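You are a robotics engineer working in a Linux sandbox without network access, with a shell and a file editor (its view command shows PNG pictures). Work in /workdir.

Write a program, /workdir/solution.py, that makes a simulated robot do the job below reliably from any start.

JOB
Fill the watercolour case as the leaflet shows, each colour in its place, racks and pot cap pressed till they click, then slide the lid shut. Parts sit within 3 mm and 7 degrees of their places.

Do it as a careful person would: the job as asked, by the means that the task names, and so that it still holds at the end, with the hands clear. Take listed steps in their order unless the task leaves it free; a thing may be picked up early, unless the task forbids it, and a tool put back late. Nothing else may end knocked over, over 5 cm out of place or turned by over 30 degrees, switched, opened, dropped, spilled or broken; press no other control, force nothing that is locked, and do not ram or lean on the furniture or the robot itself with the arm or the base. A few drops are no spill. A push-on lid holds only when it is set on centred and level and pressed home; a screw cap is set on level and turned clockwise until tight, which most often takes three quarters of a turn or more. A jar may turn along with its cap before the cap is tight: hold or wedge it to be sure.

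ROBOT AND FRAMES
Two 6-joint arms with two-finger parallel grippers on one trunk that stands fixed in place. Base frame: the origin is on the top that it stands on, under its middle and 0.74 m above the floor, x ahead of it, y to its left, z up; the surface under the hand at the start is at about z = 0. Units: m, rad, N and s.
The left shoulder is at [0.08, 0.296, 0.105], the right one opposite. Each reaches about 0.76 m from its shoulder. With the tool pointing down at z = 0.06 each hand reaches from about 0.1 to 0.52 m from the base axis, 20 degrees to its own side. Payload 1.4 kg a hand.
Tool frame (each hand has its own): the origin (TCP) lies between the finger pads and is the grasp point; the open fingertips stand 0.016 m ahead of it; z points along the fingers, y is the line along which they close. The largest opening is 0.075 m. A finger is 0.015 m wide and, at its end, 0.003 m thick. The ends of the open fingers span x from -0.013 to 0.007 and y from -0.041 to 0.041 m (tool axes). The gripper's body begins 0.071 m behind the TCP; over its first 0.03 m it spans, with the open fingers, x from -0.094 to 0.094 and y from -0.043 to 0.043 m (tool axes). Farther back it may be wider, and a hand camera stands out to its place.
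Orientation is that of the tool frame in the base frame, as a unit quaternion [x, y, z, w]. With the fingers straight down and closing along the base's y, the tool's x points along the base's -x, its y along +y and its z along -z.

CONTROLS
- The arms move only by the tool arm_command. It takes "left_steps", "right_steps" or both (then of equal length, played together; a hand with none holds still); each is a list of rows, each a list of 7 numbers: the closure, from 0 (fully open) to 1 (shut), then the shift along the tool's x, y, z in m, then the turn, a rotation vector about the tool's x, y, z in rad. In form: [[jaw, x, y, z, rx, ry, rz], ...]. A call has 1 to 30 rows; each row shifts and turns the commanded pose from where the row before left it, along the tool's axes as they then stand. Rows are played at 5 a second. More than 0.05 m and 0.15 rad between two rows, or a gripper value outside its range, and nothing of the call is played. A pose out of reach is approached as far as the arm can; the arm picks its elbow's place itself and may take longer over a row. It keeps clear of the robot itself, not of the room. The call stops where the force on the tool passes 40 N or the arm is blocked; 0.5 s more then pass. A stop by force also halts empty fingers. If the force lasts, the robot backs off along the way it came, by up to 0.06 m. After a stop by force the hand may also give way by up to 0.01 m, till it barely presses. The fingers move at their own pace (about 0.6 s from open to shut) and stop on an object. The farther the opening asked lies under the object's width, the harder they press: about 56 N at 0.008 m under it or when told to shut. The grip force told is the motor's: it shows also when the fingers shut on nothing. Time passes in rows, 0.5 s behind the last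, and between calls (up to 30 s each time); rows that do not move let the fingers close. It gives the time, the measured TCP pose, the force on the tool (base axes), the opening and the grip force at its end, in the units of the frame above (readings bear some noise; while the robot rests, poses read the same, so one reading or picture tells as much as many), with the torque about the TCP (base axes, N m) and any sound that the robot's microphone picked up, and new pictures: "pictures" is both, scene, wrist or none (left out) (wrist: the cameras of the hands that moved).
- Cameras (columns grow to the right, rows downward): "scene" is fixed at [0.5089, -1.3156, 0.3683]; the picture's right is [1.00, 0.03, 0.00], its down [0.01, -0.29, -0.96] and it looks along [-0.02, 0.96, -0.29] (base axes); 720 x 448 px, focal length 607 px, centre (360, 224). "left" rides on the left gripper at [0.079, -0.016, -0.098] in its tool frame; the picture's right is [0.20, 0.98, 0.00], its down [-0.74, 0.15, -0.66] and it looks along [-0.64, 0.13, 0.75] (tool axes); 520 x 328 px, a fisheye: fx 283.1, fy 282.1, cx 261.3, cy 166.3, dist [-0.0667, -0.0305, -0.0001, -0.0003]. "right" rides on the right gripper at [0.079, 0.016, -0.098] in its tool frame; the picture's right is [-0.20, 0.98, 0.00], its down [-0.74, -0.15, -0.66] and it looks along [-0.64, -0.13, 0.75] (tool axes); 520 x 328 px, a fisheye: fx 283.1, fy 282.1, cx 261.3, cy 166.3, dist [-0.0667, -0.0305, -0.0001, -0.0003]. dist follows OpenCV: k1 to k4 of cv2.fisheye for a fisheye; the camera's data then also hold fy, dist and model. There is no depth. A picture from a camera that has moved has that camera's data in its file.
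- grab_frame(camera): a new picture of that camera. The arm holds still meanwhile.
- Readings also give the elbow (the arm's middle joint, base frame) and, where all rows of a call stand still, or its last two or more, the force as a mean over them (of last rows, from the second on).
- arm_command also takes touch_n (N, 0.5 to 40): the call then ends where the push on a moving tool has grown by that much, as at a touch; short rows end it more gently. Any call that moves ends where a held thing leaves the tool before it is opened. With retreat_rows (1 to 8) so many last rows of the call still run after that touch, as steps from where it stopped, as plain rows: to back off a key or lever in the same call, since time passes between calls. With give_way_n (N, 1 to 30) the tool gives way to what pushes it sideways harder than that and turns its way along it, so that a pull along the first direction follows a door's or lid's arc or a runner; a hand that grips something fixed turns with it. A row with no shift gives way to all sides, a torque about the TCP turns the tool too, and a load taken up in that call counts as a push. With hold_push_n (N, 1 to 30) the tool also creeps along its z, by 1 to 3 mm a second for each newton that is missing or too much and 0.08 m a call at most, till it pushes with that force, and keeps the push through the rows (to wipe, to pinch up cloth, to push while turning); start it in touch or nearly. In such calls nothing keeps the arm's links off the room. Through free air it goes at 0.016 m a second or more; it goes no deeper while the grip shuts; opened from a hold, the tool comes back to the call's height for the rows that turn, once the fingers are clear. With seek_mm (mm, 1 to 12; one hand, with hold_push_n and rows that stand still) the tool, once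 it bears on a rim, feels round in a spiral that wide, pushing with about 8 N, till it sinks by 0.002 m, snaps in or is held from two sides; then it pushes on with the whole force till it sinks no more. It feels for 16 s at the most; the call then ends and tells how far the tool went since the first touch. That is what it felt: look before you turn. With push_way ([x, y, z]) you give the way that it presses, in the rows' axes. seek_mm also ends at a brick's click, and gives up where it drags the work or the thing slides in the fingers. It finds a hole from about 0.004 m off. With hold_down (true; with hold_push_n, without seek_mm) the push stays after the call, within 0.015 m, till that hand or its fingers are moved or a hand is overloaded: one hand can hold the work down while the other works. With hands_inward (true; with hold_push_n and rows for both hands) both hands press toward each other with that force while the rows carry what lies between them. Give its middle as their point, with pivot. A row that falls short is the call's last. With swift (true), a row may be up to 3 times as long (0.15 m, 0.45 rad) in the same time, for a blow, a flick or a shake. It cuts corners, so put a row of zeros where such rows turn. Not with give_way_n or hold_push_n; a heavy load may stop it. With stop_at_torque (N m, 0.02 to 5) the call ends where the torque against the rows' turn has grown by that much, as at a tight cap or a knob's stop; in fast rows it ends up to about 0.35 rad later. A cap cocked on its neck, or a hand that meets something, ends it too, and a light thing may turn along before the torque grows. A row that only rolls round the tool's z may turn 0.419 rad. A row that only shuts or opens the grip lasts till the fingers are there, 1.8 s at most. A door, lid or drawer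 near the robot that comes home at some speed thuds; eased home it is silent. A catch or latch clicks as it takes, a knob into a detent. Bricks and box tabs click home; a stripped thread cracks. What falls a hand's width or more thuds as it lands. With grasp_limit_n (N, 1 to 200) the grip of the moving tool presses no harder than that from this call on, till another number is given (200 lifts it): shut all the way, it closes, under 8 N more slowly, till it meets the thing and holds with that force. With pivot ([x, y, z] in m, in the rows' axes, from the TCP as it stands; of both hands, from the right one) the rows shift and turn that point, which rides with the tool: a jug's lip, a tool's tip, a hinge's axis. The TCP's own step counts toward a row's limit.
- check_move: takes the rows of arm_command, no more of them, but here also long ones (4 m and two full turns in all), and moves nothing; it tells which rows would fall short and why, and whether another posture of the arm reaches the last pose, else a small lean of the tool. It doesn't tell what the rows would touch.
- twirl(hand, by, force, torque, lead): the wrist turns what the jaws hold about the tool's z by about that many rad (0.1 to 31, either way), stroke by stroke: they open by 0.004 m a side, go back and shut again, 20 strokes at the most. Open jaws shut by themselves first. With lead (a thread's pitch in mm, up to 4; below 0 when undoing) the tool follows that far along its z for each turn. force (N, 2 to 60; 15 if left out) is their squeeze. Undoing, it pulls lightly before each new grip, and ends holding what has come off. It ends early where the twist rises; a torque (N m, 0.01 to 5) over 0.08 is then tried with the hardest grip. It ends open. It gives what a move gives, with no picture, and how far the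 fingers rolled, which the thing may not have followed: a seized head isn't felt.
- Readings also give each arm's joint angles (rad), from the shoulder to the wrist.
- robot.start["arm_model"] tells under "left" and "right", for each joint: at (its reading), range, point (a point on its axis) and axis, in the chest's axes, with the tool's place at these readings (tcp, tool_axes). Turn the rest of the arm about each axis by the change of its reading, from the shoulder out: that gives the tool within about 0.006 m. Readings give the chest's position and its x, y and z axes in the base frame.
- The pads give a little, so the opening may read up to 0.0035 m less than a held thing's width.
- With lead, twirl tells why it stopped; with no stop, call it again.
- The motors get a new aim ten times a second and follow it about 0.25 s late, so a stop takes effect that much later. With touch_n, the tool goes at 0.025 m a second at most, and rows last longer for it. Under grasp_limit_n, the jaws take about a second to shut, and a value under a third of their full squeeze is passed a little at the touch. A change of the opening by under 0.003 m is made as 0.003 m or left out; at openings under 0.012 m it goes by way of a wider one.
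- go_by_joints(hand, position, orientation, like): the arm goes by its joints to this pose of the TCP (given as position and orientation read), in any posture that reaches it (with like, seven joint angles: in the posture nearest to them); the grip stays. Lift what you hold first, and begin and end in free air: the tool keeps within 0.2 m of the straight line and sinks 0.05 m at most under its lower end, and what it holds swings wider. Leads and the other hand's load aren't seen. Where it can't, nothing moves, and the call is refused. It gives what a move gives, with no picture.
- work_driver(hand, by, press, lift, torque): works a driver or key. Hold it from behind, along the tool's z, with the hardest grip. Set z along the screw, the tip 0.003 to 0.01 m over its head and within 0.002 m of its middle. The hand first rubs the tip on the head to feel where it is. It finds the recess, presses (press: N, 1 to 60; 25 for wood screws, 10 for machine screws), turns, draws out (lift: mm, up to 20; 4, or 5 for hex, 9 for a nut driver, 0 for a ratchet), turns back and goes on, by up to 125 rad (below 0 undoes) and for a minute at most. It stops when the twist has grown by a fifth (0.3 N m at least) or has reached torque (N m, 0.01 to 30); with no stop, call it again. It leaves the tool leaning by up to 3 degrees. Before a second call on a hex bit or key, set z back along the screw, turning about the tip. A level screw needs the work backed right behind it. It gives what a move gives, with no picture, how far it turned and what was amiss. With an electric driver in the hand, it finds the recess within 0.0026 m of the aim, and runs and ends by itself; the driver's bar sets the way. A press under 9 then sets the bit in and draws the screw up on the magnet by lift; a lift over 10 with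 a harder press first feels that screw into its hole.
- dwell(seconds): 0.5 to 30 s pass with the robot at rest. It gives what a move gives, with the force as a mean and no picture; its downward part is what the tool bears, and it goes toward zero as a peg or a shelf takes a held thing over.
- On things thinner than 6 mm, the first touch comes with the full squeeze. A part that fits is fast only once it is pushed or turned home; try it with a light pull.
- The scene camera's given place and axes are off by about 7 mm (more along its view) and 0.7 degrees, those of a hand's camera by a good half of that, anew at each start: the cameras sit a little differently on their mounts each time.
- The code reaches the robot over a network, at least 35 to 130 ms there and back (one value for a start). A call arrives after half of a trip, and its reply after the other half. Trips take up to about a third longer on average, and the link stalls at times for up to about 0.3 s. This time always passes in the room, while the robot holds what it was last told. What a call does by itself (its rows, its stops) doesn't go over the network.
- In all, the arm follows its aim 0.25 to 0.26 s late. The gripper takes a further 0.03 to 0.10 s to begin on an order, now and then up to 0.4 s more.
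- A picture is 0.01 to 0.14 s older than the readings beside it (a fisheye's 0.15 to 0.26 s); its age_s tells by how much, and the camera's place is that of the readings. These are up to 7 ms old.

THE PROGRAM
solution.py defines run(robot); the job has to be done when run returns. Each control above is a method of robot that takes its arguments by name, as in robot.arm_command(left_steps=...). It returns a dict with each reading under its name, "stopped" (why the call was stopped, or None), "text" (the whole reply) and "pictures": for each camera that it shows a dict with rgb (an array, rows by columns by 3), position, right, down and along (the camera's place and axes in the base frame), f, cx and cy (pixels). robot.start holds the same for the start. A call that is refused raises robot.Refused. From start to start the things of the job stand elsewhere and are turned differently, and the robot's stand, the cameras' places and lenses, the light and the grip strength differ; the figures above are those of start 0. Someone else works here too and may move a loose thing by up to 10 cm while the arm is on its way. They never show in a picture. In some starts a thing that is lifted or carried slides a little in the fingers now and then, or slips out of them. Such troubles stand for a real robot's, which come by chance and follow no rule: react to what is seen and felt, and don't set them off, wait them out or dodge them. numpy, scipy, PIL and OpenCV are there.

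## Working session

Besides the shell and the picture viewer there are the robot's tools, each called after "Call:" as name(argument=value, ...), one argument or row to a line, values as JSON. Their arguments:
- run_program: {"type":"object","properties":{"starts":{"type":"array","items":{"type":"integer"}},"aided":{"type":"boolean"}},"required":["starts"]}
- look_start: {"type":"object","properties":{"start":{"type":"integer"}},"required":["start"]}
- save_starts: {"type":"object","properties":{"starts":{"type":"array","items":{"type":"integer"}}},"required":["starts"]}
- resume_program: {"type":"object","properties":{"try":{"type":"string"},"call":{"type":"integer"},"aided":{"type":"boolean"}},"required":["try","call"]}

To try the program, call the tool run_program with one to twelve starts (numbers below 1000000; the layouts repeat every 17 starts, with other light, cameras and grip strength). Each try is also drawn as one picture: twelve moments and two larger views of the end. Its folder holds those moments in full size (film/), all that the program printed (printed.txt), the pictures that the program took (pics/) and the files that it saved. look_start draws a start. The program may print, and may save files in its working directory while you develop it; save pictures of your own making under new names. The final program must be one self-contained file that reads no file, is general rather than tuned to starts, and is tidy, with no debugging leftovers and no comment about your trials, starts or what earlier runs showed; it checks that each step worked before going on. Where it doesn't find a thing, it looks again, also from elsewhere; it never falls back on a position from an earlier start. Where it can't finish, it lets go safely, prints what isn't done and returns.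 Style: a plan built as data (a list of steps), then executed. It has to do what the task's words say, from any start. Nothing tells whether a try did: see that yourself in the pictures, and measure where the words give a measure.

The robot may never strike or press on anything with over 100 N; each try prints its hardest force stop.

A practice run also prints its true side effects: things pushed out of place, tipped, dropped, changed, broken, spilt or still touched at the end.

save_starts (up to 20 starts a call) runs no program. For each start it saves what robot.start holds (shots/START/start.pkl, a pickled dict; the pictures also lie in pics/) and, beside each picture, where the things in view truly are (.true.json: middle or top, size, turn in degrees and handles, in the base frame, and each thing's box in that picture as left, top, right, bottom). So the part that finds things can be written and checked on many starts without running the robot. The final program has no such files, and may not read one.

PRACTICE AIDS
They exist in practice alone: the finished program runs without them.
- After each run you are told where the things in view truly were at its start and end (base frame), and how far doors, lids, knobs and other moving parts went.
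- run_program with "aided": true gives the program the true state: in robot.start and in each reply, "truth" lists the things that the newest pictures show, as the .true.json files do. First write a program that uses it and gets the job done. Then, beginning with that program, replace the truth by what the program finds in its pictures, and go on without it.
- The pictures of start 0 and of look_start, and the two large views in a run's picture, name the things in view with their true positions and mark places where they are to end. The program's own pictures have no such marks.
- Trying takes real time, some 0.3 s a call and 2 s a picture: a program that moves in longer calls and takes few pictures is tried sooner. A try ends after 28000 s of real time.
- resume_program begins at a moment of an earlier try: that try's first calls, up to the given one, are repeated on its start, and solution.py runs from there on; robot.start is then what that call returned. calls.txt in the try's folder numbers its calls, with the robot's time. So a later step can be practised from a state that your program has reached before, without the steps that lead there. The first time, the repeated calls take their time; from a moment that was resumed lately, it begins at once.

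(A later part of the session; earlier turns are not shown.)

View /workdir/runs/002_start13/pics/000_scene.png

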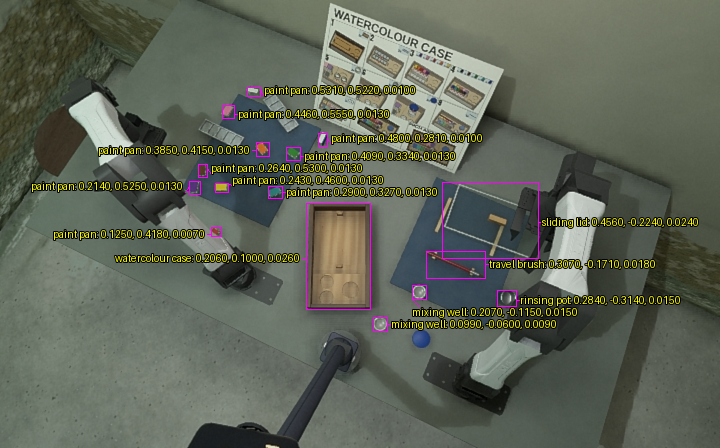

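```bash
cd /workdir
cat > base.py <<'E'
import numpy as np, cv2, pickle, time
from scipy.spatial.transform import Rotation as Rot
np.set_printoptions(precision=4, suppress=True, linewidth=160)
def Rz(a): return Rot.from_rotvec([0,0,a]).as_matrix()
DOWN=np.diag([-1.,1,-1])
def pose(r,h): return np.array(r[h+'_position']), Rot.from_quat(r[h+'_orientation']).as_matrix()
def rows_to(p0,R0,p1,R1,jaw,step=0.04,rstep=0.12):
    rv=Rot.from_matrix(R0.T@R1).as_rotvec()
    n=int(max(1,np.ceil(np.linalg.norm(p1-p0)/step),np.ceil(np.linalg.norm(rv)/rstep)))
    out=[];R=R0
    for i in range(n):
        out.append([jaw,*(R.T@(p1-p0)/n),*(rv/n)]); R=R@Rot.from_rotvec(rv/n).as_matrix()
    return [[float(x) for x in r] for r in out]
E
python3 - <<'E'
import pickle,numpy as np
d=pickle.load(open('shots/13/start.pkl','rb'));c=d['pictures']['scene']
for u,v in [(318,122),(452,172)]:
    r=c['along']+c['right']*(u-c['cx'])/c['f']+c['down']*(v-c['cy'])/c['f']
    print(c['position']-r*c['position'][2]/r[2])
for u,v in [(331,4),(503,67)]:
  for z in (0.2,0.25,0.3):
    r=c['along']+c['right']*(u-c['cx'])/c['f']+c['down']*(v-c['cy'])/c['f']
    print(c['position']-r*(c['position'][2]-z)/r[2])
d=pickle.load(open('shots/0/start.pkl','rb'));c=d['pictures']['scene']
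for u,v in [(305,212),(440,254)]:
    r=c['along']+c['right']*(u-c['cx'])/c['f']+c['down']*(v-c['cy'])/c['f']
    print(c['position']-r*c['position'][2]/r[2])
E
```

```text
[0.53116641 0.32804539 0.        ]
[ 0.55465839 -0.06739346  0.        ]
[0.74704034 0.38193434 0.2       ]
[0.70793809 0.35871818 0.25      ]
[0.66883584 0.33550202 0.3       ]
[ 0.76277674 -0.06957596  0.2       ]
[ 0.72281514 -0.0681356   0.25      ]
[ 0.68285354 -0.06669523  0.3       ]
[3.51783607e-01 8.58715253e-05 0.00000000e+00]
[ 0.6276973  -0.27579586  0.        ]
```

```bash
cd /workdir; cat > ex1.py <<'E'
class A:
    def __init__(s,robot,h):
        s.r=robot;s.h=h;s.last=robot.start;s.jaw=0;s.n=0
        s.cp,s.cR=pose(s.last,h)
    def go(s,p,R,pic=False,**k):
        p=np.array(p,float)
        p0,R0=pose(s.last,s.h)
        rows=rows_to(p0,R0,p,R,s.jaw)
        r=s.r.arm_command(**{s.h+'_steps':rows},**k)
        s.last=r
        q,Q=pose(r,s.h)
        print('go',p,'err mm',(q-p)*1000,'deg',np.degrees(Rot.from_matrix(Q@R.T).as_rotvec()),r['stopped'],r[s.h+'_contact_force'],'t',r['clock'])
        if pic: s.pic()
        return r
    def pic(s):
        r=s.r.grab_frame(camera=s.h)
        pickle.dump(r,open(f'p{s.n:02d}.pkl','wb'));s.n+=1
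        return r
def Ry(a): return Rot.from_rotvec([0,a,0]).as_matrix()
def run(robot):
    print(robot.start['truth'])
    a=A(robot,'left')
    a.go([0.25,0.55,0.2],DOWN)
    a.go([0.35,0.35,0.2],DOWN)
    R=Ry(-0.55)@DOWN
    for y,z,x in [(0.25,0.22,0.55),(0.13,0.22,0.55),(0.02,0.22,0.55),(0.02,0.12,0.5),(0.13,0.12,0.5),(0.25,0.12,0.5)]:
        a.go([x,y,z],R,True)
    a.go([0.3,0.2,0.2],DOWN,True)
    a.go([0.22,0.1,0.15],Rz(0.43)@DOWN,True)
    a.go([0.22,0.1,0.08],Rz(0.43)@DOWN,True)
    a.go([0.22,0.1,0.08],Rz(0.43-1.57)@DOWN,True)
    r=a.go([0.22,0.1,0.15],Rz(0.43-1.57)@DOWN,True)
    print(r['text'])
    print(a.pic().keys())
    for i in range(3):
        r=robot.arm_command(left_steps=[[0,0,0,0,0,0,0]]);print(r['left_position'],r['clock'])
    for i in range(6):
        r=robot.arm_command(left_steps=[[0,0.001,0,0,0,0,0]]);print(r['left_position'],r['clock'])
    for i in range(6):
        r=robot.arm_command(left_steps=[[0,-0.001,0,0,0,0,0]]);print(r['left_position'],r['clock'])
E
cat base.py ex1.py > solution.py
```

```text
(no output)
```

Call:
run_program(
  starts=[13],
  aided=true,
)

```text
start 13: the program ran to its end; ended at 33 s after 40 calls; force stops 0; side effects: none; picture: runs/003_start13/film.png
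truly, at the start (base frame, m): watercolour case middle [0.206, 0.1, 0.026], turned -155.0 degrees; paint pan middle [0.243, 0.46, 0.013], turned 23.0 degrees; paint pan middle [0.385, 0.415, 0.013], turned -30.0 degrees; paint pan middle [0.125, 0.418, 0.007], turned 81.0 degrees; paint pan middle [0.446, 0.555, 0.013], turned 92.0 degrees; paint pan middle [0.214, 0.525, 0.013], turned 110.0 degrees; paint pan middle [0.48, 0.281, 0.01], turned -87.0 degrees; paint pan middle [0.29, 0.327, 0.013], turned -131.0 degrees; paint pan middle [0.409, 0.334, 0.013], turned 169.0 degrees; paint pan middle [0.264, 0.53, 0.013], turned 117.0 degrees; paint pan middle [0.531, 0.522, 0.01], turned 10.0 degrees; mixing well middle [0.099, -0.06, 0.009], turned 167.0 degrees; mixing well middle [0.207, -0.115, 0.015], turned -117.0 degrees; rinsing pot middle [0.284, -0.314, 0.015], turned 120.0 degrees; travel brush middle [0.307, -0.171, 0.018], turned -90.0 degrees; sliding lid middle [0.456, -0.224, 0.024], turned 93.0 degrees
truly, at the end (base frame, m): watercolour case middle [0.206, 0.1, 0.026], turned -155.0 degrees; paint pan middle [0.243, 0.46, 0.013], turned 23.0 degrees; paint pan middle [0.385, 0.415, 0.013], turned -30.0 degrees; paint pan middle [0.446, 0.555, 0.013], turned 92.0 degrees; paint pan middle [0.214, 0.525, 0.013], turned 110.0 degrees; paint pan middle [0.48, 0.281, 0.01], turned -87.0 degrees; paint pan middle [0.29, 0.327, 0.013], turned -131.0 degrees; paint pan middle [0.409, 0.334, 0.013], turned 169.0 degrees; paint pan middle [0.264, 0.53, 0.013], turned 117.0 degrees; paint pan middle [0.531, 0.522, 0.01], turned 10.0 degrees; mixing well middle [0.099, -0.06, 0.009], turned 167.0 degrees; mixing well middle [0.207, -0.115, 0.015], turned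 -117.0 degrees; rinsing pot middle [0.284, -0.314, 0.015], turned 120.0 degrees; travel brush middle [0.307, -0.171, 0.018], turned -90.0 degrees; sliding lid middle [0.456, -0.224, 0.024], turned 93.0 degrees; pan rack middle [0.503, 0.42, 0.011], turned -119.0 degrees
g [ 0.6875 -0.4584 -0.5729] None [3.5, 2.5, 2.0] t 2.4
go [0.55 0.25 0.22] err mm [-0.7  3.5 14. ] deg [-0.8198 -1.9516 -0.4694] None [-2.1, 0.5, -1.3] t 5.0
go [0.55 0.13 0.22] err mm [-7.3 93.2  6.2] deg [-0.3619 -0.2837  0.0169] None [-2.4, 0.6, -0.3] t 6.0
go [0.55 0.02 0.22] err mm [ -7.9 195.2   5.8] deg [-0.314  -0.5355  0.2687] None [-2.1, 1.6, -0.5] t 6.9
go [0.5  0.02 0.12] err mm [-7.7  3.1 -9.3] deg [ 1.0046  3.1342 -1.027 ] None [-5.3, 2.1, -2.4] t 8.7
go [0.5  0.13 0.12] err mm [ 7.   0.4 -6.4] deg [ 0.2147 -0.8975  3.0374] None [4.2, -2.1, 2.4] t 10.2
go [0.5  0.25 0.12] err mm [ 3.1  1.3 -2.7] deg [0.1442 0.6607 0.755 ] None [4.4, -0.9, 1.2] t 11.6
go [0.3 0.2 0.2] err mm [ 18.1   9.6 -15.2] deg [ 0.1146 -4.2415 -2.522 ] None [-0.6, 0.0, -1.3] t 13.4
go [0.22 0.1  0.15] err mm [-3.9  0.3  9. ] deg [ 0.4866  0.4582 -2.9613] None [1.4, -2.1, 1.6] t 14.9
go [0.22 0.1  0.08] err mm [-5.6 -0.2  5.9] deg [0.5987 0.4828 2.323 ] None [0.1, -1.6, -0.3] t 16.0
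go [0.22 0.1  0.08] err mm [ 1.8 -0.5 -2.7] deg [-1.0666 -0.8142  3.5664] None [-1.7, 1.8, -1.5] t 19.4
go [0.22 0.1  0.15] err mm [  8.5 -11.   -4.2] deg [-2.7319 -1.9253 -0.9178] None [-1.0, 1.4, -1.2] t 20.5
clock: 20.5
left_position: [0.2285, 0.089, 0.1458]
left_orientation: [0.546, 0.837, -0.011, 0.027]
left_contact_force: [-1.0, 1.4, -1.2]
left_moment: [-0.03, -0.02, 0.02]
left_finger_gap: 0.075
left_grip_force: 0.0
left_joint angles: [0.934, 0.103, 0.0, 1.625, 1.354, 1.571, -0.223]
left_elbow: [0.0881, 0.262, 0.368]
right_position: [0.3992, -0.2942, 0.1217]
right_orientation: [0.003, 1.0, 0.006, -0.008]
right_contact_force: [0.3, -0.2, 0.0]
right_moment: [0.0, 0.01, -0.01]
right_finger_gap: 0.075
right_grip_force: 0.0
right_joint angles: [0.009, 0.452, 0.0, 1.285, 1.421, 1.559, 0.016]
right_elbow: [0.1949, -0.2988, 0.3429]
left joints allow a turn about the tool's z of: [1.92, -2.443]
chest position: [-0.0003, -0.0002, 0.1049]
chest axes: [[1.0, 0.0, 0.0], [0.0, 1.0, 0.0], [0.0, 0.0, 1.0]]
dict_keys(['stopped', 'text', 'taken', 'truth', 'pictures'])
[0.2237, 0.0962, 0.147] 21.5
[0.2237, 0.0961, 0.147] 22.3
[0.2237, 0.0961, 0.1471] 23.1
[0.2237, 0.0963, 0.1472] 23.8
[0.2237, 0.0964, 0.1472] 24.6
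[0.2237, 0.0964, 0.1473] 25.4
[0.2242, 0.0967, 0.1473] 26.2
[0.2242, 0.0967, 0.1473] 27.0
[0.2238, 0.0966, 0.1475] 27.8
[0.2237, 0.0966, 0.1475] 28.6
[0.224, 0.0968, 0.1475] 29.3
[0.2238, 0.0964, 0.1474] 30.1
[0.224, 0.0965, 0.1474] 30.9
[0.2237, 0.0962, 0.1475] 31.7
[0.2238, 0.0962, 0.1475] 32.5
```

```bash
cd /workdir; ls runs/003_start13 runs/003_start13/pics; head -c 1500 runs/003_start13/calls.txt; ls *.pkl; cat > mp.py <<'E'
import sys,cv2,numpy as np,glob
# mp.py out scale cols files...
out,sc,cols=sys.argv[1],float(sys.argv[2]),int(sys.argv[3])
ims=[]
for f in sys.argv[4:]:
    im=cv2.imread(f); im=cv2.resize(im,None,fx=sc,fy=sc,interpolation=cv2.INTER_CUBIC if sc>1 else cv2.INTER_AREA)
    cv2.putText(im,f.split('/')[-1][:-4],(4,14),0,0.45,(0,255,255),1)
    ims.append(im)
h=max(i.shape[0] for i in ims);w=max(i.shape[1] for i in ims)
ims=[cv2.copyMakeBorder(i,0,h-i.shape[0],0,w-i.shape[1],0) for i in ims]
while len(ims)%cols: ims.append(ims[0]*0)
cv2.imwrite(out,np.vstack([np.hstack(ims[i:i+cols]) for i in range(0,len(ims),cols)]))
E
python3 mp.py pics/a.png 1 3 $(ls runs/003_start13/pics/*left.png)
```

```text
runs/003_start13:
calls.txt
film
film.png
p00.pkl
p01.pkl
p02.pkl
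p03.pkl
p04.pkl
p05.pkl
p06.pkl
p07.pkl
p08.pkl
p09.pkl
p10.pkl
p11.pkl
pics
printed.txt
solution.py

runs/003_start13/pics:
000_left.json
000_left.png
000_right.json
000_right.png
000_scene.json
000_scene.png
004_left.json
004_left.png
007_left.json
007_left.png
009_left.json
009_left.png
011_left.json
011_left.png
014_left.json
014_left.png
016_left.json
016_left.png
018_left.json
018_left.png
020_left.json
020_left.png
023_left.json
023_left.png
025_left.json
025_left.png
027_left.json
027_left.png
028_left.json
028_left.png
1 1.2 s arm_command
2 2.4 s arm_command
3 5.0 s arm_command
4 5.0 s grab_frame
5 6.0 s arm_command
6 6.1 s grab_frame
7 6.9 s arm_command
8 6.9 s grab_frame
9 8.7 s arm_command
10 8.8 s grab_frame
11 10.2 s arm_command
12 10.3 s grab_frame
13 11.6 s arm_command
14 11.7 s grab_frame
15 13.4 s arm_command
16 13.5 s grab_frame
17 14.9 s arm_command
18 15.0 s grab_frame
19 16.0 s arm_command
20 16.1 s grab_frame
21 19.4 s arm_command
22 19.5 s grab_frame
23 20.5 s arm_command
24 20.6 s grab_frame
25 20.7 s grab_frame
26 21.5 s arm_command
27 22.3 s arm_command
28 23.1 s arm_command
29 23.8 s arm_command
30 24.6 s arm_command
31 25.4 s arm_command
32 26.2 s arm_command
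33 27.0 s arm_command
34 27.8 s arm_command
35 28.6 s arm_command
36 29.3 s arm_command
37 30.1 s arm_command
38 30.9 s arm_command
39 31.7 s arm_command
40 32.5 s arm_commandls: cannot access '*.pkl': No such file or directory
```

View /workdir/pics/a.png

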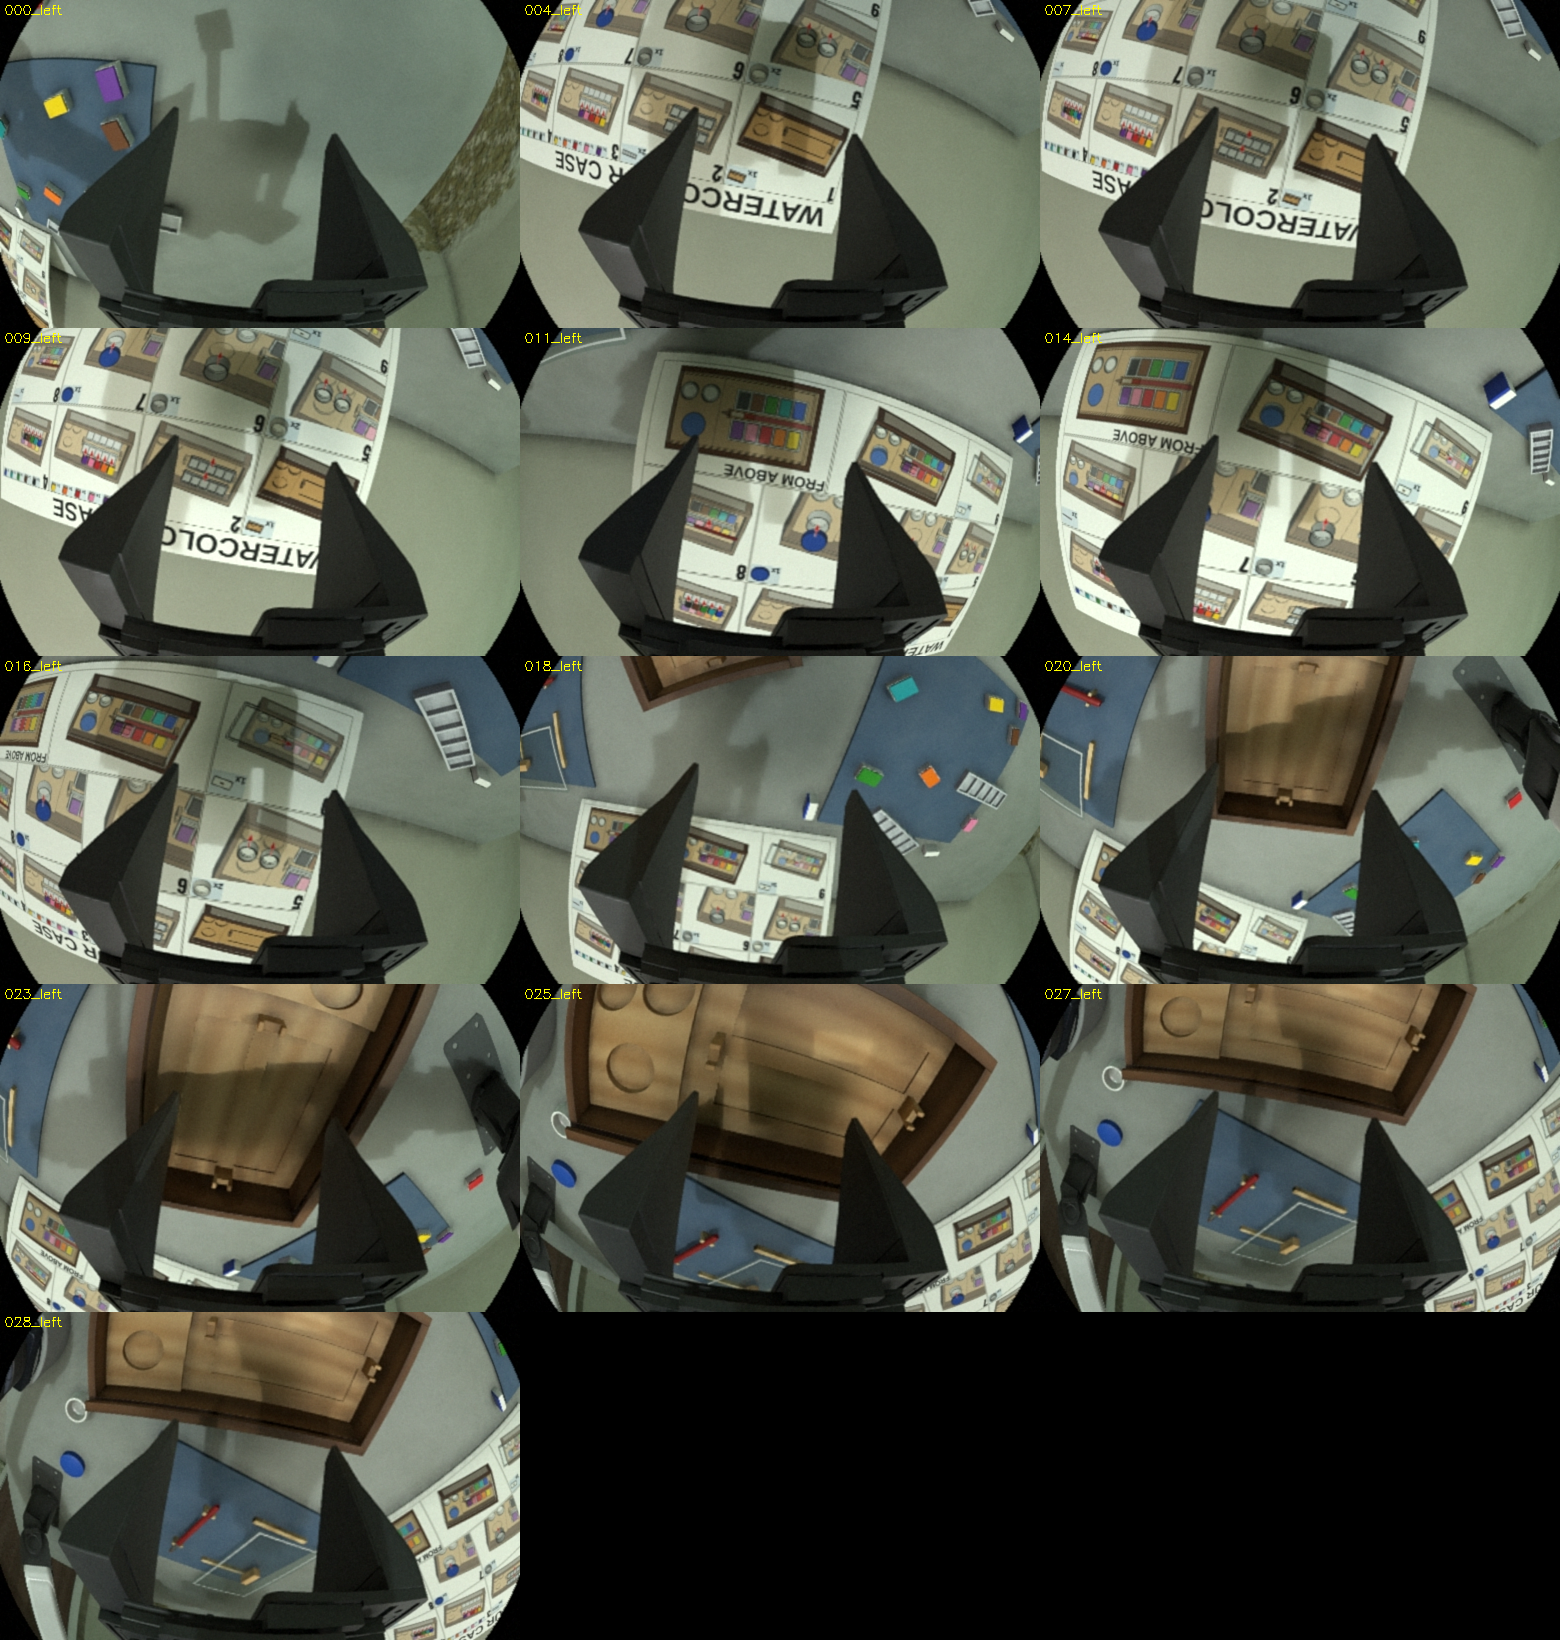

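```bash
cd /workdir; cat > cam.py <<'E'
import numpy as np, cv2, pickle, json
def proj(c,P):
    Q=(P-c['position'])@np.array([c['right'],c['down'],c['along']]).T
    if 'dist' not in c: return np.stack([c['f']*Q[...,0]/Q[...,2]+c['cx'],c['f']*Q[...,1]/Q[...,2]+c['cy']],-1)
    r=np.hypot(Q[...,0],Q[...,1])+1e-12; th=np.arctan2(r,Q[...,2]); k=c['dist'];t2=th*th
    d=th*(1+t2*(k[0]+t2*(k[1]+t2*(k[2]+t2*k[3]))))
    d=np.where(th<1.35,d,9)
    return np.stack([c['f']*Q[...,0]/r*d+c['cx'],c['fy']*Q[...,1]/r*d+c['cy']],-1)
def plane(c,o,ex,ey,w,h,res):
    u,v=np.meshgrid(np.arange(int(w/res))*res,np.arange(int(h/res))*res)
    P=np.array(o)+u[...,None]*np.array(ex)+v[...,None]*np.array(ey)
    m=proj(c,P).astype(np.float32)
    return cv2.remap(c['rgb'],m[...,0],m[...,1],cv2.INTER_CUBIC)[:,:,::-1].copy()
def load(f):
    c=json.load(open(f[:-4]+'.json'));c={k:(np.array(v) if isinstance(v,list) else v) for k,v in c.items()}
    c['rgb']=cv2.imread(f)[:,:,::-1].copy();return c
E
python3 - <<'E'
from cam import *
up=np.array([0.48,0,0.877])
ims=[]
for n in ['009','011','014','016']:
    c=load(f'runs/003_start13/pics/{n}_left.png')
    ims.append(plane(c,np.array([0.545,0.35,0])+up*0.31,[0,-1,0],-up,0.45,0.33,0.00055))
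cv2.imwrite('pics/a.png',np.vstack([np.hstack(ims[:2]),np.hstack(ims[2:])]))
E
```

```text
(no output)
```

View /workdir/pics/a.png

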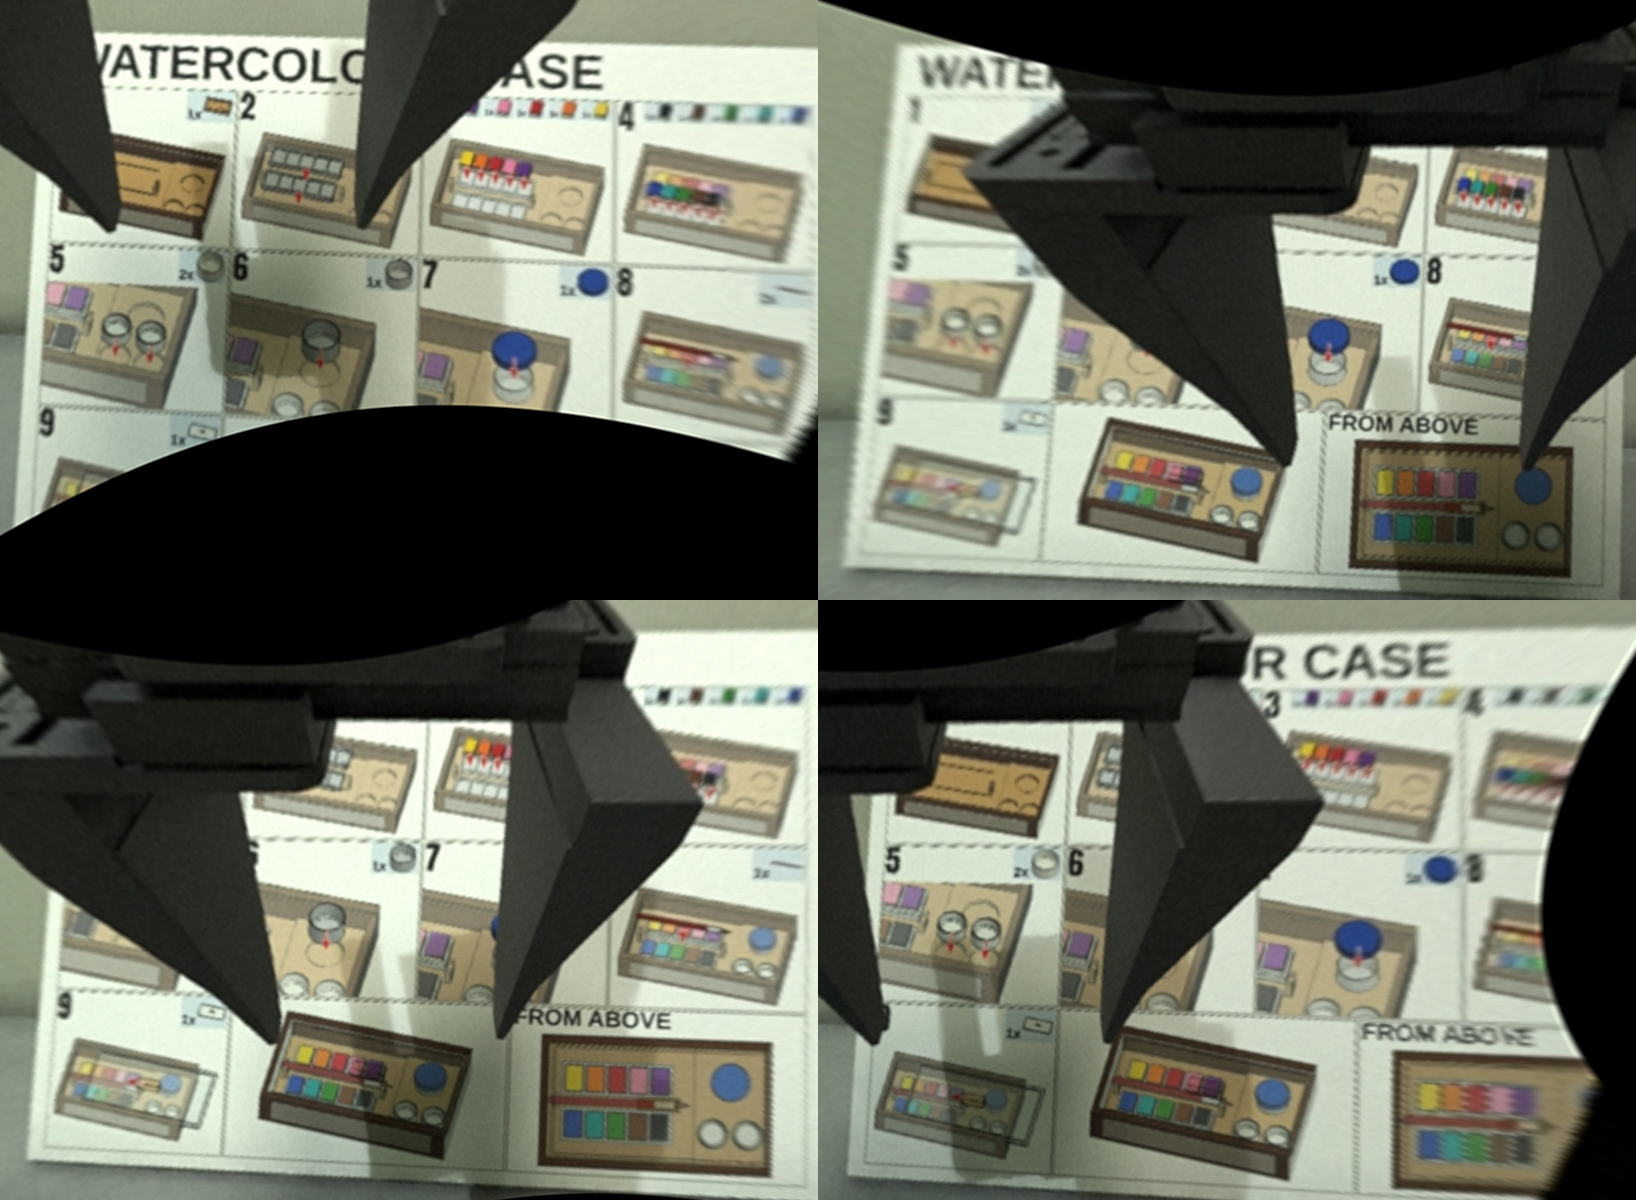

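```bash
cd /workdir
python3 - <<'E'
import pickle,numpy as np
from scipy.spatial.transform import Rotation as Rot
np.set_printoptions(precision=4,suppress=True,linewidth=160)
# bring model to zero angles
for s in (0,2,9,13):
  d=pickle.load(open(f'shots/{s}/start.pkl','rb'))
  for h in('left','right'):
    m=d['arm_model'][h]
    P=np.array(m['point']);A=np.array(m['axis']);t=np.array(m['tcp']);R=np.array(m['tool_axes']).T
    tgt=[0,0,0,np.pi/2,np.pi/2,np.pi/2,0]
    for j in range(7):
        if j==2: continue
        Q=Rot.from_rotvec(A[j]/np.linalg.norm(A[j])*(tgt[j]-m['at'][j])).as_matrix()
        P[j+1:]=(P[j+1:]-P[j])@Q.T+P[j];A[j+1:]=A[j+1:]@Q.T;t=Q@(t-P[j])+P[j];R=Q@R
    print(s,h,P.ravel(),t,d['chest position'])
    if s==0: print(A.ravel(),R.ravel())
E
head -c 600 runs/003_start13/printed.txt | tail -c 300; grep -v "^\[{" runs/003_start13/printed.txt | head -3
```

```text
0 left [ 0.06    0.3    -0.0409  0.08    0.3    -0.      0.08    0.3    -0.      0.08    0.2999  0.264   0.325   0.2999  0.324   0.3645  0.3     0.25    0.325
  0.2999  0.2147] [0.281  0.3    0.0838] [0.0001, -0.0001, 0.105]
[ 0.      0.     -1.      0.      1.      0.      0.      0.      0.      0.      1.     -0.      0.      1.     -0.      1.     -0.     -0.      0.
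 -0.0001  1.    ] [-1.      0.0002 -0.      0.0001  1.      0.0001  0.      0.     -1.    ]
0 right [ 0.06   -0.3    -0.0409  0.08   -0.3     0.      0.08   -0.3     0.      0.08   -0.2999  0.2641  0.325  -0.2999  0.3241  0.3645 -0.3     0.25    0.325
 -0.3     0.2148] [ 0.2809 -0.3     0.0838] [0.0001, -0.0001, 0.105]
[ 0.      0.      1.     -0.      1.      0.      0.      0.      0.     -0.      1.      0.     -0.      1.      0.     -1.     -0.      0.0001 -0.
 -0.0001 -1.0001] [-1.      0.0001 -0.      0.      1.     -0.0001  0.0001 -0.0001 -1.0001]
2 left [ 0.06    0.3    -0.0409  0.08    0.3     0.      0.08    0.3     0.      0.08    0.3     0.264   0.325   0.3     0.3241  0.3644  0.3001  0.25    0.3249
  0.3     0.2148] [0.281  0.3    0.0838] [0.0, 0.0001, 0.1051]
2 right [ 0.06   -0.3    -0.0409  0.08   -0.2999  0.      0.08   -0.2999  0.      0.08   -0.3     0.264   0.325  -0.2999  0.3241  0.3645 -0.3     0.2501  0.325
 -0.3     0.2148] [ 0.281  -0.3     0.0837] [0.0, 0.0001, 0.1051]
9 left [ 0.06    0.3    -0.0409  0.08    0.3     0.      0.08    0.3     0.      0.08    0.2999  0.264   0.325   0.3     0.324   0.3645  0.3     0.2501  0.325
  0.3     0.2148] [0.281  0.3    0.0837] [0.0002, 0.0, 0.105]
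9 right [ 0.06   -0.3    -0.0409  0.08   -0.3     0.      0.08   -0.3     0.      0.08   -0.3     0.2641  0.325  -0.3     0.324   0.3645 -0.3     0.25    0.325
 -0.3     0.2147] [ 0.2809 -0.3     0.0837] [0.0002, 0.0, 0.105]
13 left [ 0.06    0.3    -0.0409  0.0799  0.3     0.      0.0799  0.3     0.      0.08    0.2999  0.264   0.325   0.3     0.324   0.3645  0.3     0.2501  0.325
  0.3     0.2147] [0.281  0.2999 0.0838] [-0.0003, -0.0002, 0.1049]
13 right [ 0.06   -0.3    -0.0409  0.08   -0.3     0.      0.08   -0.3     0.      0.08   -0.3     0.264   0.325  -0.2999  0.3241  0.3645 -0.2999  0.2501  0.325
 -0.2999  0.2147] [ 0.281  -0.3     0.0837] [-0.0003, -0.0002, 0.1049]
an', 'centre': [0.385, 0.415, 0.013], 'size': [0.02, 0.03, 0.014], 'yaw': -30.0, 'tilt': 0, 'foot_top_z': [0.006, 0.02]}, {'name': 'paint pan', 'centre': [0.125, 0.418, 0.007], 'size': [0.02, 0.03, 0.014], 'yaw': 81.0, 'tilt': 0, 'foot_top_z': [0.0, 0.014]}, {'name': 'paint pan', 'centre': [0.446, 0go [0.25 0.55 0.2 ] err mm [-20.3  32.1 -41.9] deg [-0.1146  0.4584 -0.6875] None [-0.3, -0.4, -1.7] t 1.2
go [0.35 0.35 0.2 ] err mm [-77.2 158.6 -26.7] deg [ 0.6875 -0.4584 -0.5729] None [3.5, 2.5, 2.0] t 2.4
go [0.55 0.25 0.22] err mm [-0.7  3.5 14. ] deg [-0.8198 -1.9516 -0.4694] None [-2.1, 0.5, -1.3] t 5.0
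```

```bash
cd /workdir; cat > base.py <<'E'
import numpy as np, cv2, pickle, time
from scipy.spatial.transform import Rotation as Rot
np.set_printoptions(precision=4, suppress=True, linewidth=160)
def Rx(a): c,s=np.cos(a),np.sin(a); return np.array([[1,0,0],[0,c,-s],[0,s,c]])
def Ry(a): c,s=np.cos(a),np.sin(a); return np.array([[c,0,s],[0,1,0],[-s,0,c]])
def Rz(a): c,s=np.cos(a),np.sin(a); return np.array([[c,-s,0],[s,c,0],[0,0,1]])
DOWN=np.diag([-1.,1,-1])
BASE={'left':np.array([0.06,0.3,0.105]),'right':np.array([0.06,-0.3,0.105])}
TOOL=np.array([0.044,0,0.1662]); L1=0.264; L2=np.hypot(0.245,0.06); A2=np.arctan2(0.06,0.245)
LO=np.array([-2.58,-1.535,0.245,-1.535,-1.535,-2.059]);HI=np.array([2.58,2.059,3.054,1.535,1.535,2.059])
def jint(h,j):
    s=1 if h=='left' else -1
    return np.array([-s*j[0],j[1],j[3],j[4],s*(j[5]-np.pi/2),s*j[6]])
def fk(h,q):
    a=q[1]+q[2]-np.pi/2; p=a+q[3]-np.pi/2
    Z=Rz(q[0]);R=Z@Ry(p)@Rx(q[4])@Rz(q[5])@DOWN
    W=np.array([0.02,0,0])+Ry(q[1])@[0,0,L1]+Ry(a)@[0.245,0,0.06]+Ry(p)@[0,0,-0.074]
    return BASE[h]+Z@W+R@TOOL,R
def ik(h,P,R):
    W=P-R@TOOL-BASE[h]; y=np.arctan2(W[1],W[0]); M=Rz(-y)@R@DOWN
    b=-np.arcsin(M[1,2]);p=np.arctan2(M[0,2],M[2,2]);c=np.arctan2(M[1,0],M[1,1])
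    r=np.hypot(W[0],W[1])-0.02+0.074*np.sin(p); z=W[2]+0.074*np.cos(p)
    k=(r*r+z*z-L1*L1-L2*L2)/(2*L1*L2)
    if abs(k)>1: return None
    e=np.arccos(k); j1=np.arctan2(r,z)-np.arctan2(L2*np.sin(e),L1+L2*np.cos(e)); j3=e+A2
    return np.array([y,j1,j3,p-j1-j3+np.pi,b,c])
def ok(q): return q is not None and (q>LO).all() and (q<HI).all()
def pose(r,h): return np.array(r[h+'_position']), Rot.from_quat(r[h+'_orientation']).as_matrix()
class A:
    def __init__(s,robot,h):
        s.r=robot;s.h=h;s.last=robot.start;s.jaw=0;s.log=[]
        s.cq=s.q()
    def q(s): return jint(s.h,s.last[s.h+'_joint angles'])
    def rec(s,r,tag):
        s.last=r
        s.log.append(dict(tag=tag,cq=s.cq.copy(),q=s.q(),r={k:v for k,v in r.items() if k!='pictures'}))
        print(tag,'cmd-q mrad',np.round((s.cq-s.q())*1000),'mm',np.round((fk(s.h,s.cq)[0]-pose(r,s.h)[0])*1000,1),r['stopped'],r[s.h+'_contact_force'],r['clock'],r['text'].split('clock')[0][:200])
    def path(s,qs,tag='',**k):
        rows=[];p0,R0=fk(s.h,s.cq)
        for q in qs:
            p,R=fk(s.h,q);rows.append([float(x) for x in (s.jaw,*(R0.T@(p-p0)),*Rot.from_matrix(R0.T@R).as_rotvec())]);p0,R0=p,R
        s.cq=np.array(qs[-1])
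        for i in range(0,len(rows),30):
            r=s.r.arm_command(**{s.h+'_steps':rows[i:i+30]},**k)
        s.rec(r,tag);return r
    def goq(s,q,tag='',still=0,**k):
        n=1
        while 1:
            qs=[s.cq+(q-s.cq)*i/n for i in range(n+1)];F=[fk(s.h,x) for x in qs]
            if all(np.linalg.norm(a[0]-b[0])<0.04 and Rot.from_matrix(a[1].T@b[1]).magnitude()<0.13 for a,b in zip(F,F[1:])):break
            n+=1
        return s.path(qs[1:]+[q]*still,tag,**k)
    def go(s,p,R,tag='',**k):
        q=ik(s.h,np.array(p,float),R)
        if not ok(q): print('UNREACH',p,q);return None
        return s.goq(q,tag,**k)
    def abs(s,p,R):
        s.cq=ik(s.h,np.array(p,float),R)
        s.rec(s.r.go_by_joints(hand=s.h,position=list(map(float,p)),orientation=Rot.from_matrix(R).as_quat().tolist()),'abs')
    def pic(s,cam=None):
        r=s.r.grab_frame(camera=cam or s.h)
        s.log.append(dict(tag='pic',cq=s.cq.copy(),q=s.q(),r=s.log[-1]['r'] if s.log else None,pic=r['pictures'][cam or s.h],truth=r.get('truth')))
        return r['pictures'][cam or s.h]
    def save(s): pickle.dump(s.log,open(f'log_{s.h}.pkl','wb'))
E
python3 - <<'E'
from base import *
for s in (0,2,9):
  d=pickle.load(open(f'shots/{s}/start.pkl','rb'))
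  for h in('left','right'):
    q=jint(h,d[h+'_joint angles']);p,R=fk(h,q);P,Q=pose(d,h)
    print((p-P)*1000,Rot.from_matrix(R@Q.T).as_rotvec()*1000,(ik(h,p,R)-q).round(6))
E
cat > ex2.py <<'E'
def run(robot):
    a=A(robot,'left')
    a.goq(a.cq,'zero')
    a.go([0.3,0.4,0.13],Ry(-0.2)@DOWN,'m')
    a.abs([0.3,0.3,0.08],DOWN)
    a.goq(a.cq,'zero')
    a.goq(a.cq,'zero',still=10)
    q0=a.cq.copy()
    for j in range(6):
        st=0.005 if j<3 else 0.02
        for k in [1,2,3,4,5,6,5,4,3,2,1,0,-1,-2,-3]:
            q=q0.copy();q[j]+=k*st
            a.goq(q,f'j{j} {k}')
        a.goq(q0,'back')
    a.save()
E
cat base.py ex2.py > solution.py
```

```text
[-0.0017  0.0888  0.0548] [-0.2143  0.2497  0.0674] [ 0. -0.  0.  0.  0. -0.]
[-0.1338  0.0356 -0.0824] [0.4394 1.655  1.0013] [ 0.  0. -0.  0.  0.  0.]
[-0.0483 -0.0412  0.4031] [ 0.2949 -0.4261 -0.947 ] [ 0. -0.  0. -0.  0. -0.]
[0.0842 0.1454 0.093 ] [-0.324  -0.4966 -0.1205] [ 0. -0.  0.  0.  0. -0.]
[ 0.1909 -0.2484  0.2694] [-0.1908 -0.3859 -1.0515] [ 0. -0.  0. -0. -0.  0.]
[-0.0268  0.0782 -0.0191] [ 1.5309  0.5805 -0.1526] [ 0. -0.  0. -0.  0. -0.]
```

Call:
run_program(
  starts=[13],
)

```text
start 13: the program ran to its end; ended at 83 s after 101 calls; force stops 0; side effects: none; picture: runs/004_start13/film.png
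truly, at the start (base frame, m): watercolour case middle [0.206, 0.1, 0.026], turned -155.0 degrees; paint pan middle [0.243, 0.46, 0.013], turned 23.0 degrees; paint pan middle [0.385, 0.415, 0.013], turned -30.0 degrees; paint pan middle [0.125, 0.418, 0.007], turned 81.0 degrees; paint pan middle [0.446, 0.555, 0.013], turned 92.0 degrees; paint pan middle [0.214, 0.525, 0.013], turned 110.0 degrees; paint pan middle [0.48, 0.281, 0.01], turned -87.0 degrees; paint pan middle [0.29, 0.327, 0.013], turned -131.0 degrees; paint pan middle [0.409, 0.334, 0.013], turned 169.0 degrees; paint pan middle [0.264, 0.53, 0.013], turned 117.0 degrees; paint pan middle [0.531, 0.522, 0.01], turned 10.0 degrees; mixing well middle [0.099, -0.06, 0.009], turned 167.0 degrees; mixing well middle [0.207, -0.115, 0.015], turned -117.0 degrees; rinsing pot middle [0.284, -0.314, 0.015], turned 120.0 degrees; travel brush middle [0.307, -0.171, 0.018], turned -90.0 degrees; sliding lid middle [0.456, -0.224, 0.024], turned 93.0 degrees
truly, at the end (base frame, m): watercolour case middle [0.206, 0.1, 0.026], turned -155.0 degrees; paint pan middle [0.243, 0.46, 0.013], turned 23.0 degrees; paint pan middle [0.385, 0.415, 0.013], turned -30.0 degrees; paint pan middle [0.125, 0.418, 0.007], turned 81.0 degrees; paint pan middle [0.446, 0.555, 0.013], turned 92.0 degrees; paint pan middle [0.214, 0.525, 0.013], turned 110.0 degrees; paint pan middle [0.48, 0.281, 0.01], turned -87.0 degrees; paint pan middle [0.29, 0.327, 0.013], turned -131.0 degrees; paint pan middle [0.409, 0.334, 0.013], turned 169.0 degrees; paint pan middle [0.264, 0.53, 0.013], turned 117.0 degrees; paint pan middle [0.531, 0.522, 0.01], turned 10.0 degrees; mixing well middle [0.099, -0.06, 0.009], turned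 167.0 degrees; mixing well middle [0.207, -0.115, 0.015], turned -117.0 degrees; rinsing pot middle [0.284, -0.314, 0.015], turned 120.0 degrees; travel brush middle [0.307, -0.171, 0.018], turned -90.0 degrees; sliding lid middle [0.456, -0.224, 0.024], turned 93.0 degrees
1.  3.] mm [-2.   3.2  2.2] None [-0.7, -0.1, 0.3] 63.0 
j4 5 cmd-q mrad [ 2. -4. -2. 12. -3.  3.] mm [-2.2 -0.4  1.8] None [0.6, 0.4, -0.2] 63.8 
j4 4 cmd-q mrad [  3.  -4.  -3.  12. -16.   5.] mm [-2.3 -2.2  1.6] None [1.0, 0.1, -0.3] 64.6 
j4 3 cmd-q mrad [  2.  -4.  -3.  12. -18.   3.] mm [-2.  -2.5  1.6] None [0.8, 0.2, 0.2] 65.4 
j4 2 cmd-q mrad [  2.  -4.  -3.  12. -19.   3.] mm [-2.1 -3.   1.7] None [1.3, 0.1, 0.0] 66.1 
j4 1 cmd-q mrad [  2.  -4.  -3.  12. -18.   5.] mm [-2.2 -3.   1.9] None [1.1, 0.5, -0.8] 66.9 
j4 0 cmd-q mrad [  2.  -4.  -3.  12. -17.   3.] mm [-2.1 -2.8  1.8] None [0.8, 0.1, 0.6] 67.7 
j4 -1 cmd-q mrad [  0.  -4.  -3.  12. -18.   3.] mm [-2.1 -3.   1.8] None [0.5, 0.5, -0.9] 68.5 
j4 -2 cmd-q mrad [  0.  -4.  -3.  12. -17.   3.] mm [-2.1 -2.9  1.8] None [1.2, 0.0, -0.1] 69.3 
j4 -3 cmd-q mrad [  0.  -4.  -3.  12. -20.   3.] mm [-1.9 -3.4  2.2] None [1.6, 0.5, 0.1] 70.1 
back cmd-q mrad [ 0. -4. -3. 12. 19.  3.] mm [-1.8  3.2  1.8] None [1.8, 0.2, -1.1] 70.8 
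j5 1 cmd-q mrad [ 0. -4. -3. 12. 11. 13.] mm [-1.9  1.2  1.7] None [1.5, -0.2, -0.7] 71.6 
j5 2 cmd-q mrad [ 0. -4. -3. 12. 11. 19.] mm [-1.9  0.8  1.7] None [1.3, -0.2, -0.3] 72.4 
j5 3 cmd-q mrad [-2. -4. -3. 12. 11. 18.] mm [-1.9  0.8  1.8] None [0.3, -0.3, -0.3] 73.2 
j5 4 cmd-q mrad [-2. -4. -3. 12. 11. 17.] mm [-1.8  0.7  1.6] None [-0.2, -1.3, -0.4] 74.0 
j5 5 cmd-q mrad [-2. -3. -3. 12. 11. 16.] mm [-2.   1.   1.7] None [1.1, -0.1, 0.1] 74.8 
j5 6 cmd-q mrad [ 0. -4. -3. 12. 11. 17.] mm [-2.   0.9  1.7] None [0.2, -0.8, -0.2] 75.6 
j5 5 cmd-q mrad [ 0. -3. -3. 12. 11. -3.] mm [-2.1  1.7  1.7] None [1.0, -0.7, -0.7] 76.3 
j5 4 cmd-q mrad [ -2.  -3.  -3.  12.  11. -13.] mm [-2.   2.1  1.9] None [1.4, 0.1, 0.5] 77.1 
j5 3 cmd-q mrad [ -2.  -3.  -3.  12.  11. -12.] mm [-1.9  2.2  2. ] None [1.4, -0.2, -0.5] 77.9 
j5 2 cmd-q mrad [ -2.  -3.  -3.  12.  11. -12.] mm [-1.9  1.9  1.8] None [1.1, -0.7, -0.4] 78.7 
j5 1 cmd-q mrad [ -2.  -3.  -3.  12.  11. -13.] mm [-1.9  2.2  1.8] None [2.1, -0.3, 0.5] 79.5 
j5 0 cmd-q mrad [ -2.  -3.  -3.  12.  11. -14.] mm [-1.8  2.   1.9] None [0.7, -1.2, 0.2] 80.3 
j5 -1 cmd-q mrad [ -2.  -3.  -3.  12.  11. -13.] mm [-1.9  1.9  1.8] None [0.8, -0.4, 0.1] 81.1 
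j5 -2 cmd-q mrad [ -2.  -3.  -3.  12.  11. -10.] mm [-2.  2.  2.] None [2.0, -0.7, 0.3] 81.8 
j5 -3 cmd-q mrad [ -2.  -3.  -3.  11.  11. -13.] mm [-1.7  2.   1.9] None [0.7, 0.0, 0.6] 82.6 
back cmd-q mrad [-2. -3. -3. 11. 11. 24.] mm [-1.6  0.5  1.8] None [1.3, -0.5, -0.1] 83.4
```

```bash
cd /workdir; head -5 runs/004_start13/printed.txt; python3 - <<'E'
import pickle,numpy as np
L=pickle.load(open('runs/004_start13/log_left.pkl','rb'))
for j in range(6):
    l=[x for x in L if x['tag'].startswith(f'j{j} ')]
    print(j,np.round([(x['cq'][j]-x['q'][j])*1000 for x in l]).astype(int))
for j in range(4):
    l=[x for x in L if x['tag'].startswith(f'j{j} ')]
    print(j,[tuple(np.round((x['cq']-x['q'])*1000).astype(int).tolist()) for x in l[::3]])
E
```

```text
zero cmd-q mrad [-2.  0.  0.  0.  0.  0.] mm [0.4 0.  0.1] None [-1.2, 0.3, -0.5] 0.8 
m cmd-q mrad [  0. -16.  17. -28.  -9.  30.] mm [ 2.6 -1.8 -0.4] None [3.2, 1.1, 1.9] 3.0 
abs cmd-q mrad [  0.  10.  12. -17.  25.  44.] mm [ 0.5  2.3 -5.3] None [0.6, 0.3, 1.0] 4.0 
zero cmd-q mrad [  2.  10.  12. -14.  11.  10.] mm [-0.3  1.7 -5. ] None [-0.5, 0.6, 1.6] 4.8 
zero cmd-q mrad [  2.  10.  11. -14.  11.   9.] mm [-0.2  1.7 -4.8] None [1.0, 0.6, 1.9] 7.6 
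0 [  5   5   5   4   8   6   2  -3  -4  -9  -9  -9 -10  -8 -10]
1 [ 13  18  12  16  21  15   8   3  -2  -7 -10 -15 -20 -25 -19]
2 [ 10  15  17  11  16  16  11   6   1  -4  -9 -14 -19 -20 -20]
3 [  8  17  20  22  20  21  -3 -16 -15 -21 -18 -16 -20 -19 -20]
4 [ 20  14  20  17  16  21  -3 -16 -18 -19 -18 -17 -18 -17 -20]
5 [ 13  19  18  17  16  17  -3 -13 -12 -12 -13 -14 -13 -10 -13]
0 [(5, 10, 11, -12, 11, 9), (4, 10, 9, -10, 11, 9), (2, 10, 9, -10, 11, 7), (-9, 10, 9, -10, 11, 7), (-10, 8, 7, -10, 11, 7)]
1 [(2, 13, 7, -10, 9, 7), (2, 16, 7, -10, 11, 7), (2, 8, 7, -10, 11, 7), (2, -7, 7, -10, 9, 7), (2, -20, 5, -10, 9, 7)]
2 [(3, -6, 10, -10, 9, 5), (2, -4, 11, -9, 9, 5), (0, -6, 11, -10, 9, 5), (0, -6, -4, -10, 9, 5), (0, -4, -19, -9, 9, 5)]
3 [(0, -4, -3, 8, 9, 5), (0, -4, -3, 22, 9, 5), (0, -4, -3, -3, 11, 3), (2, -4, -3, -21, 9, 3), (0, -4, -3, -20, 9, 5)]
```

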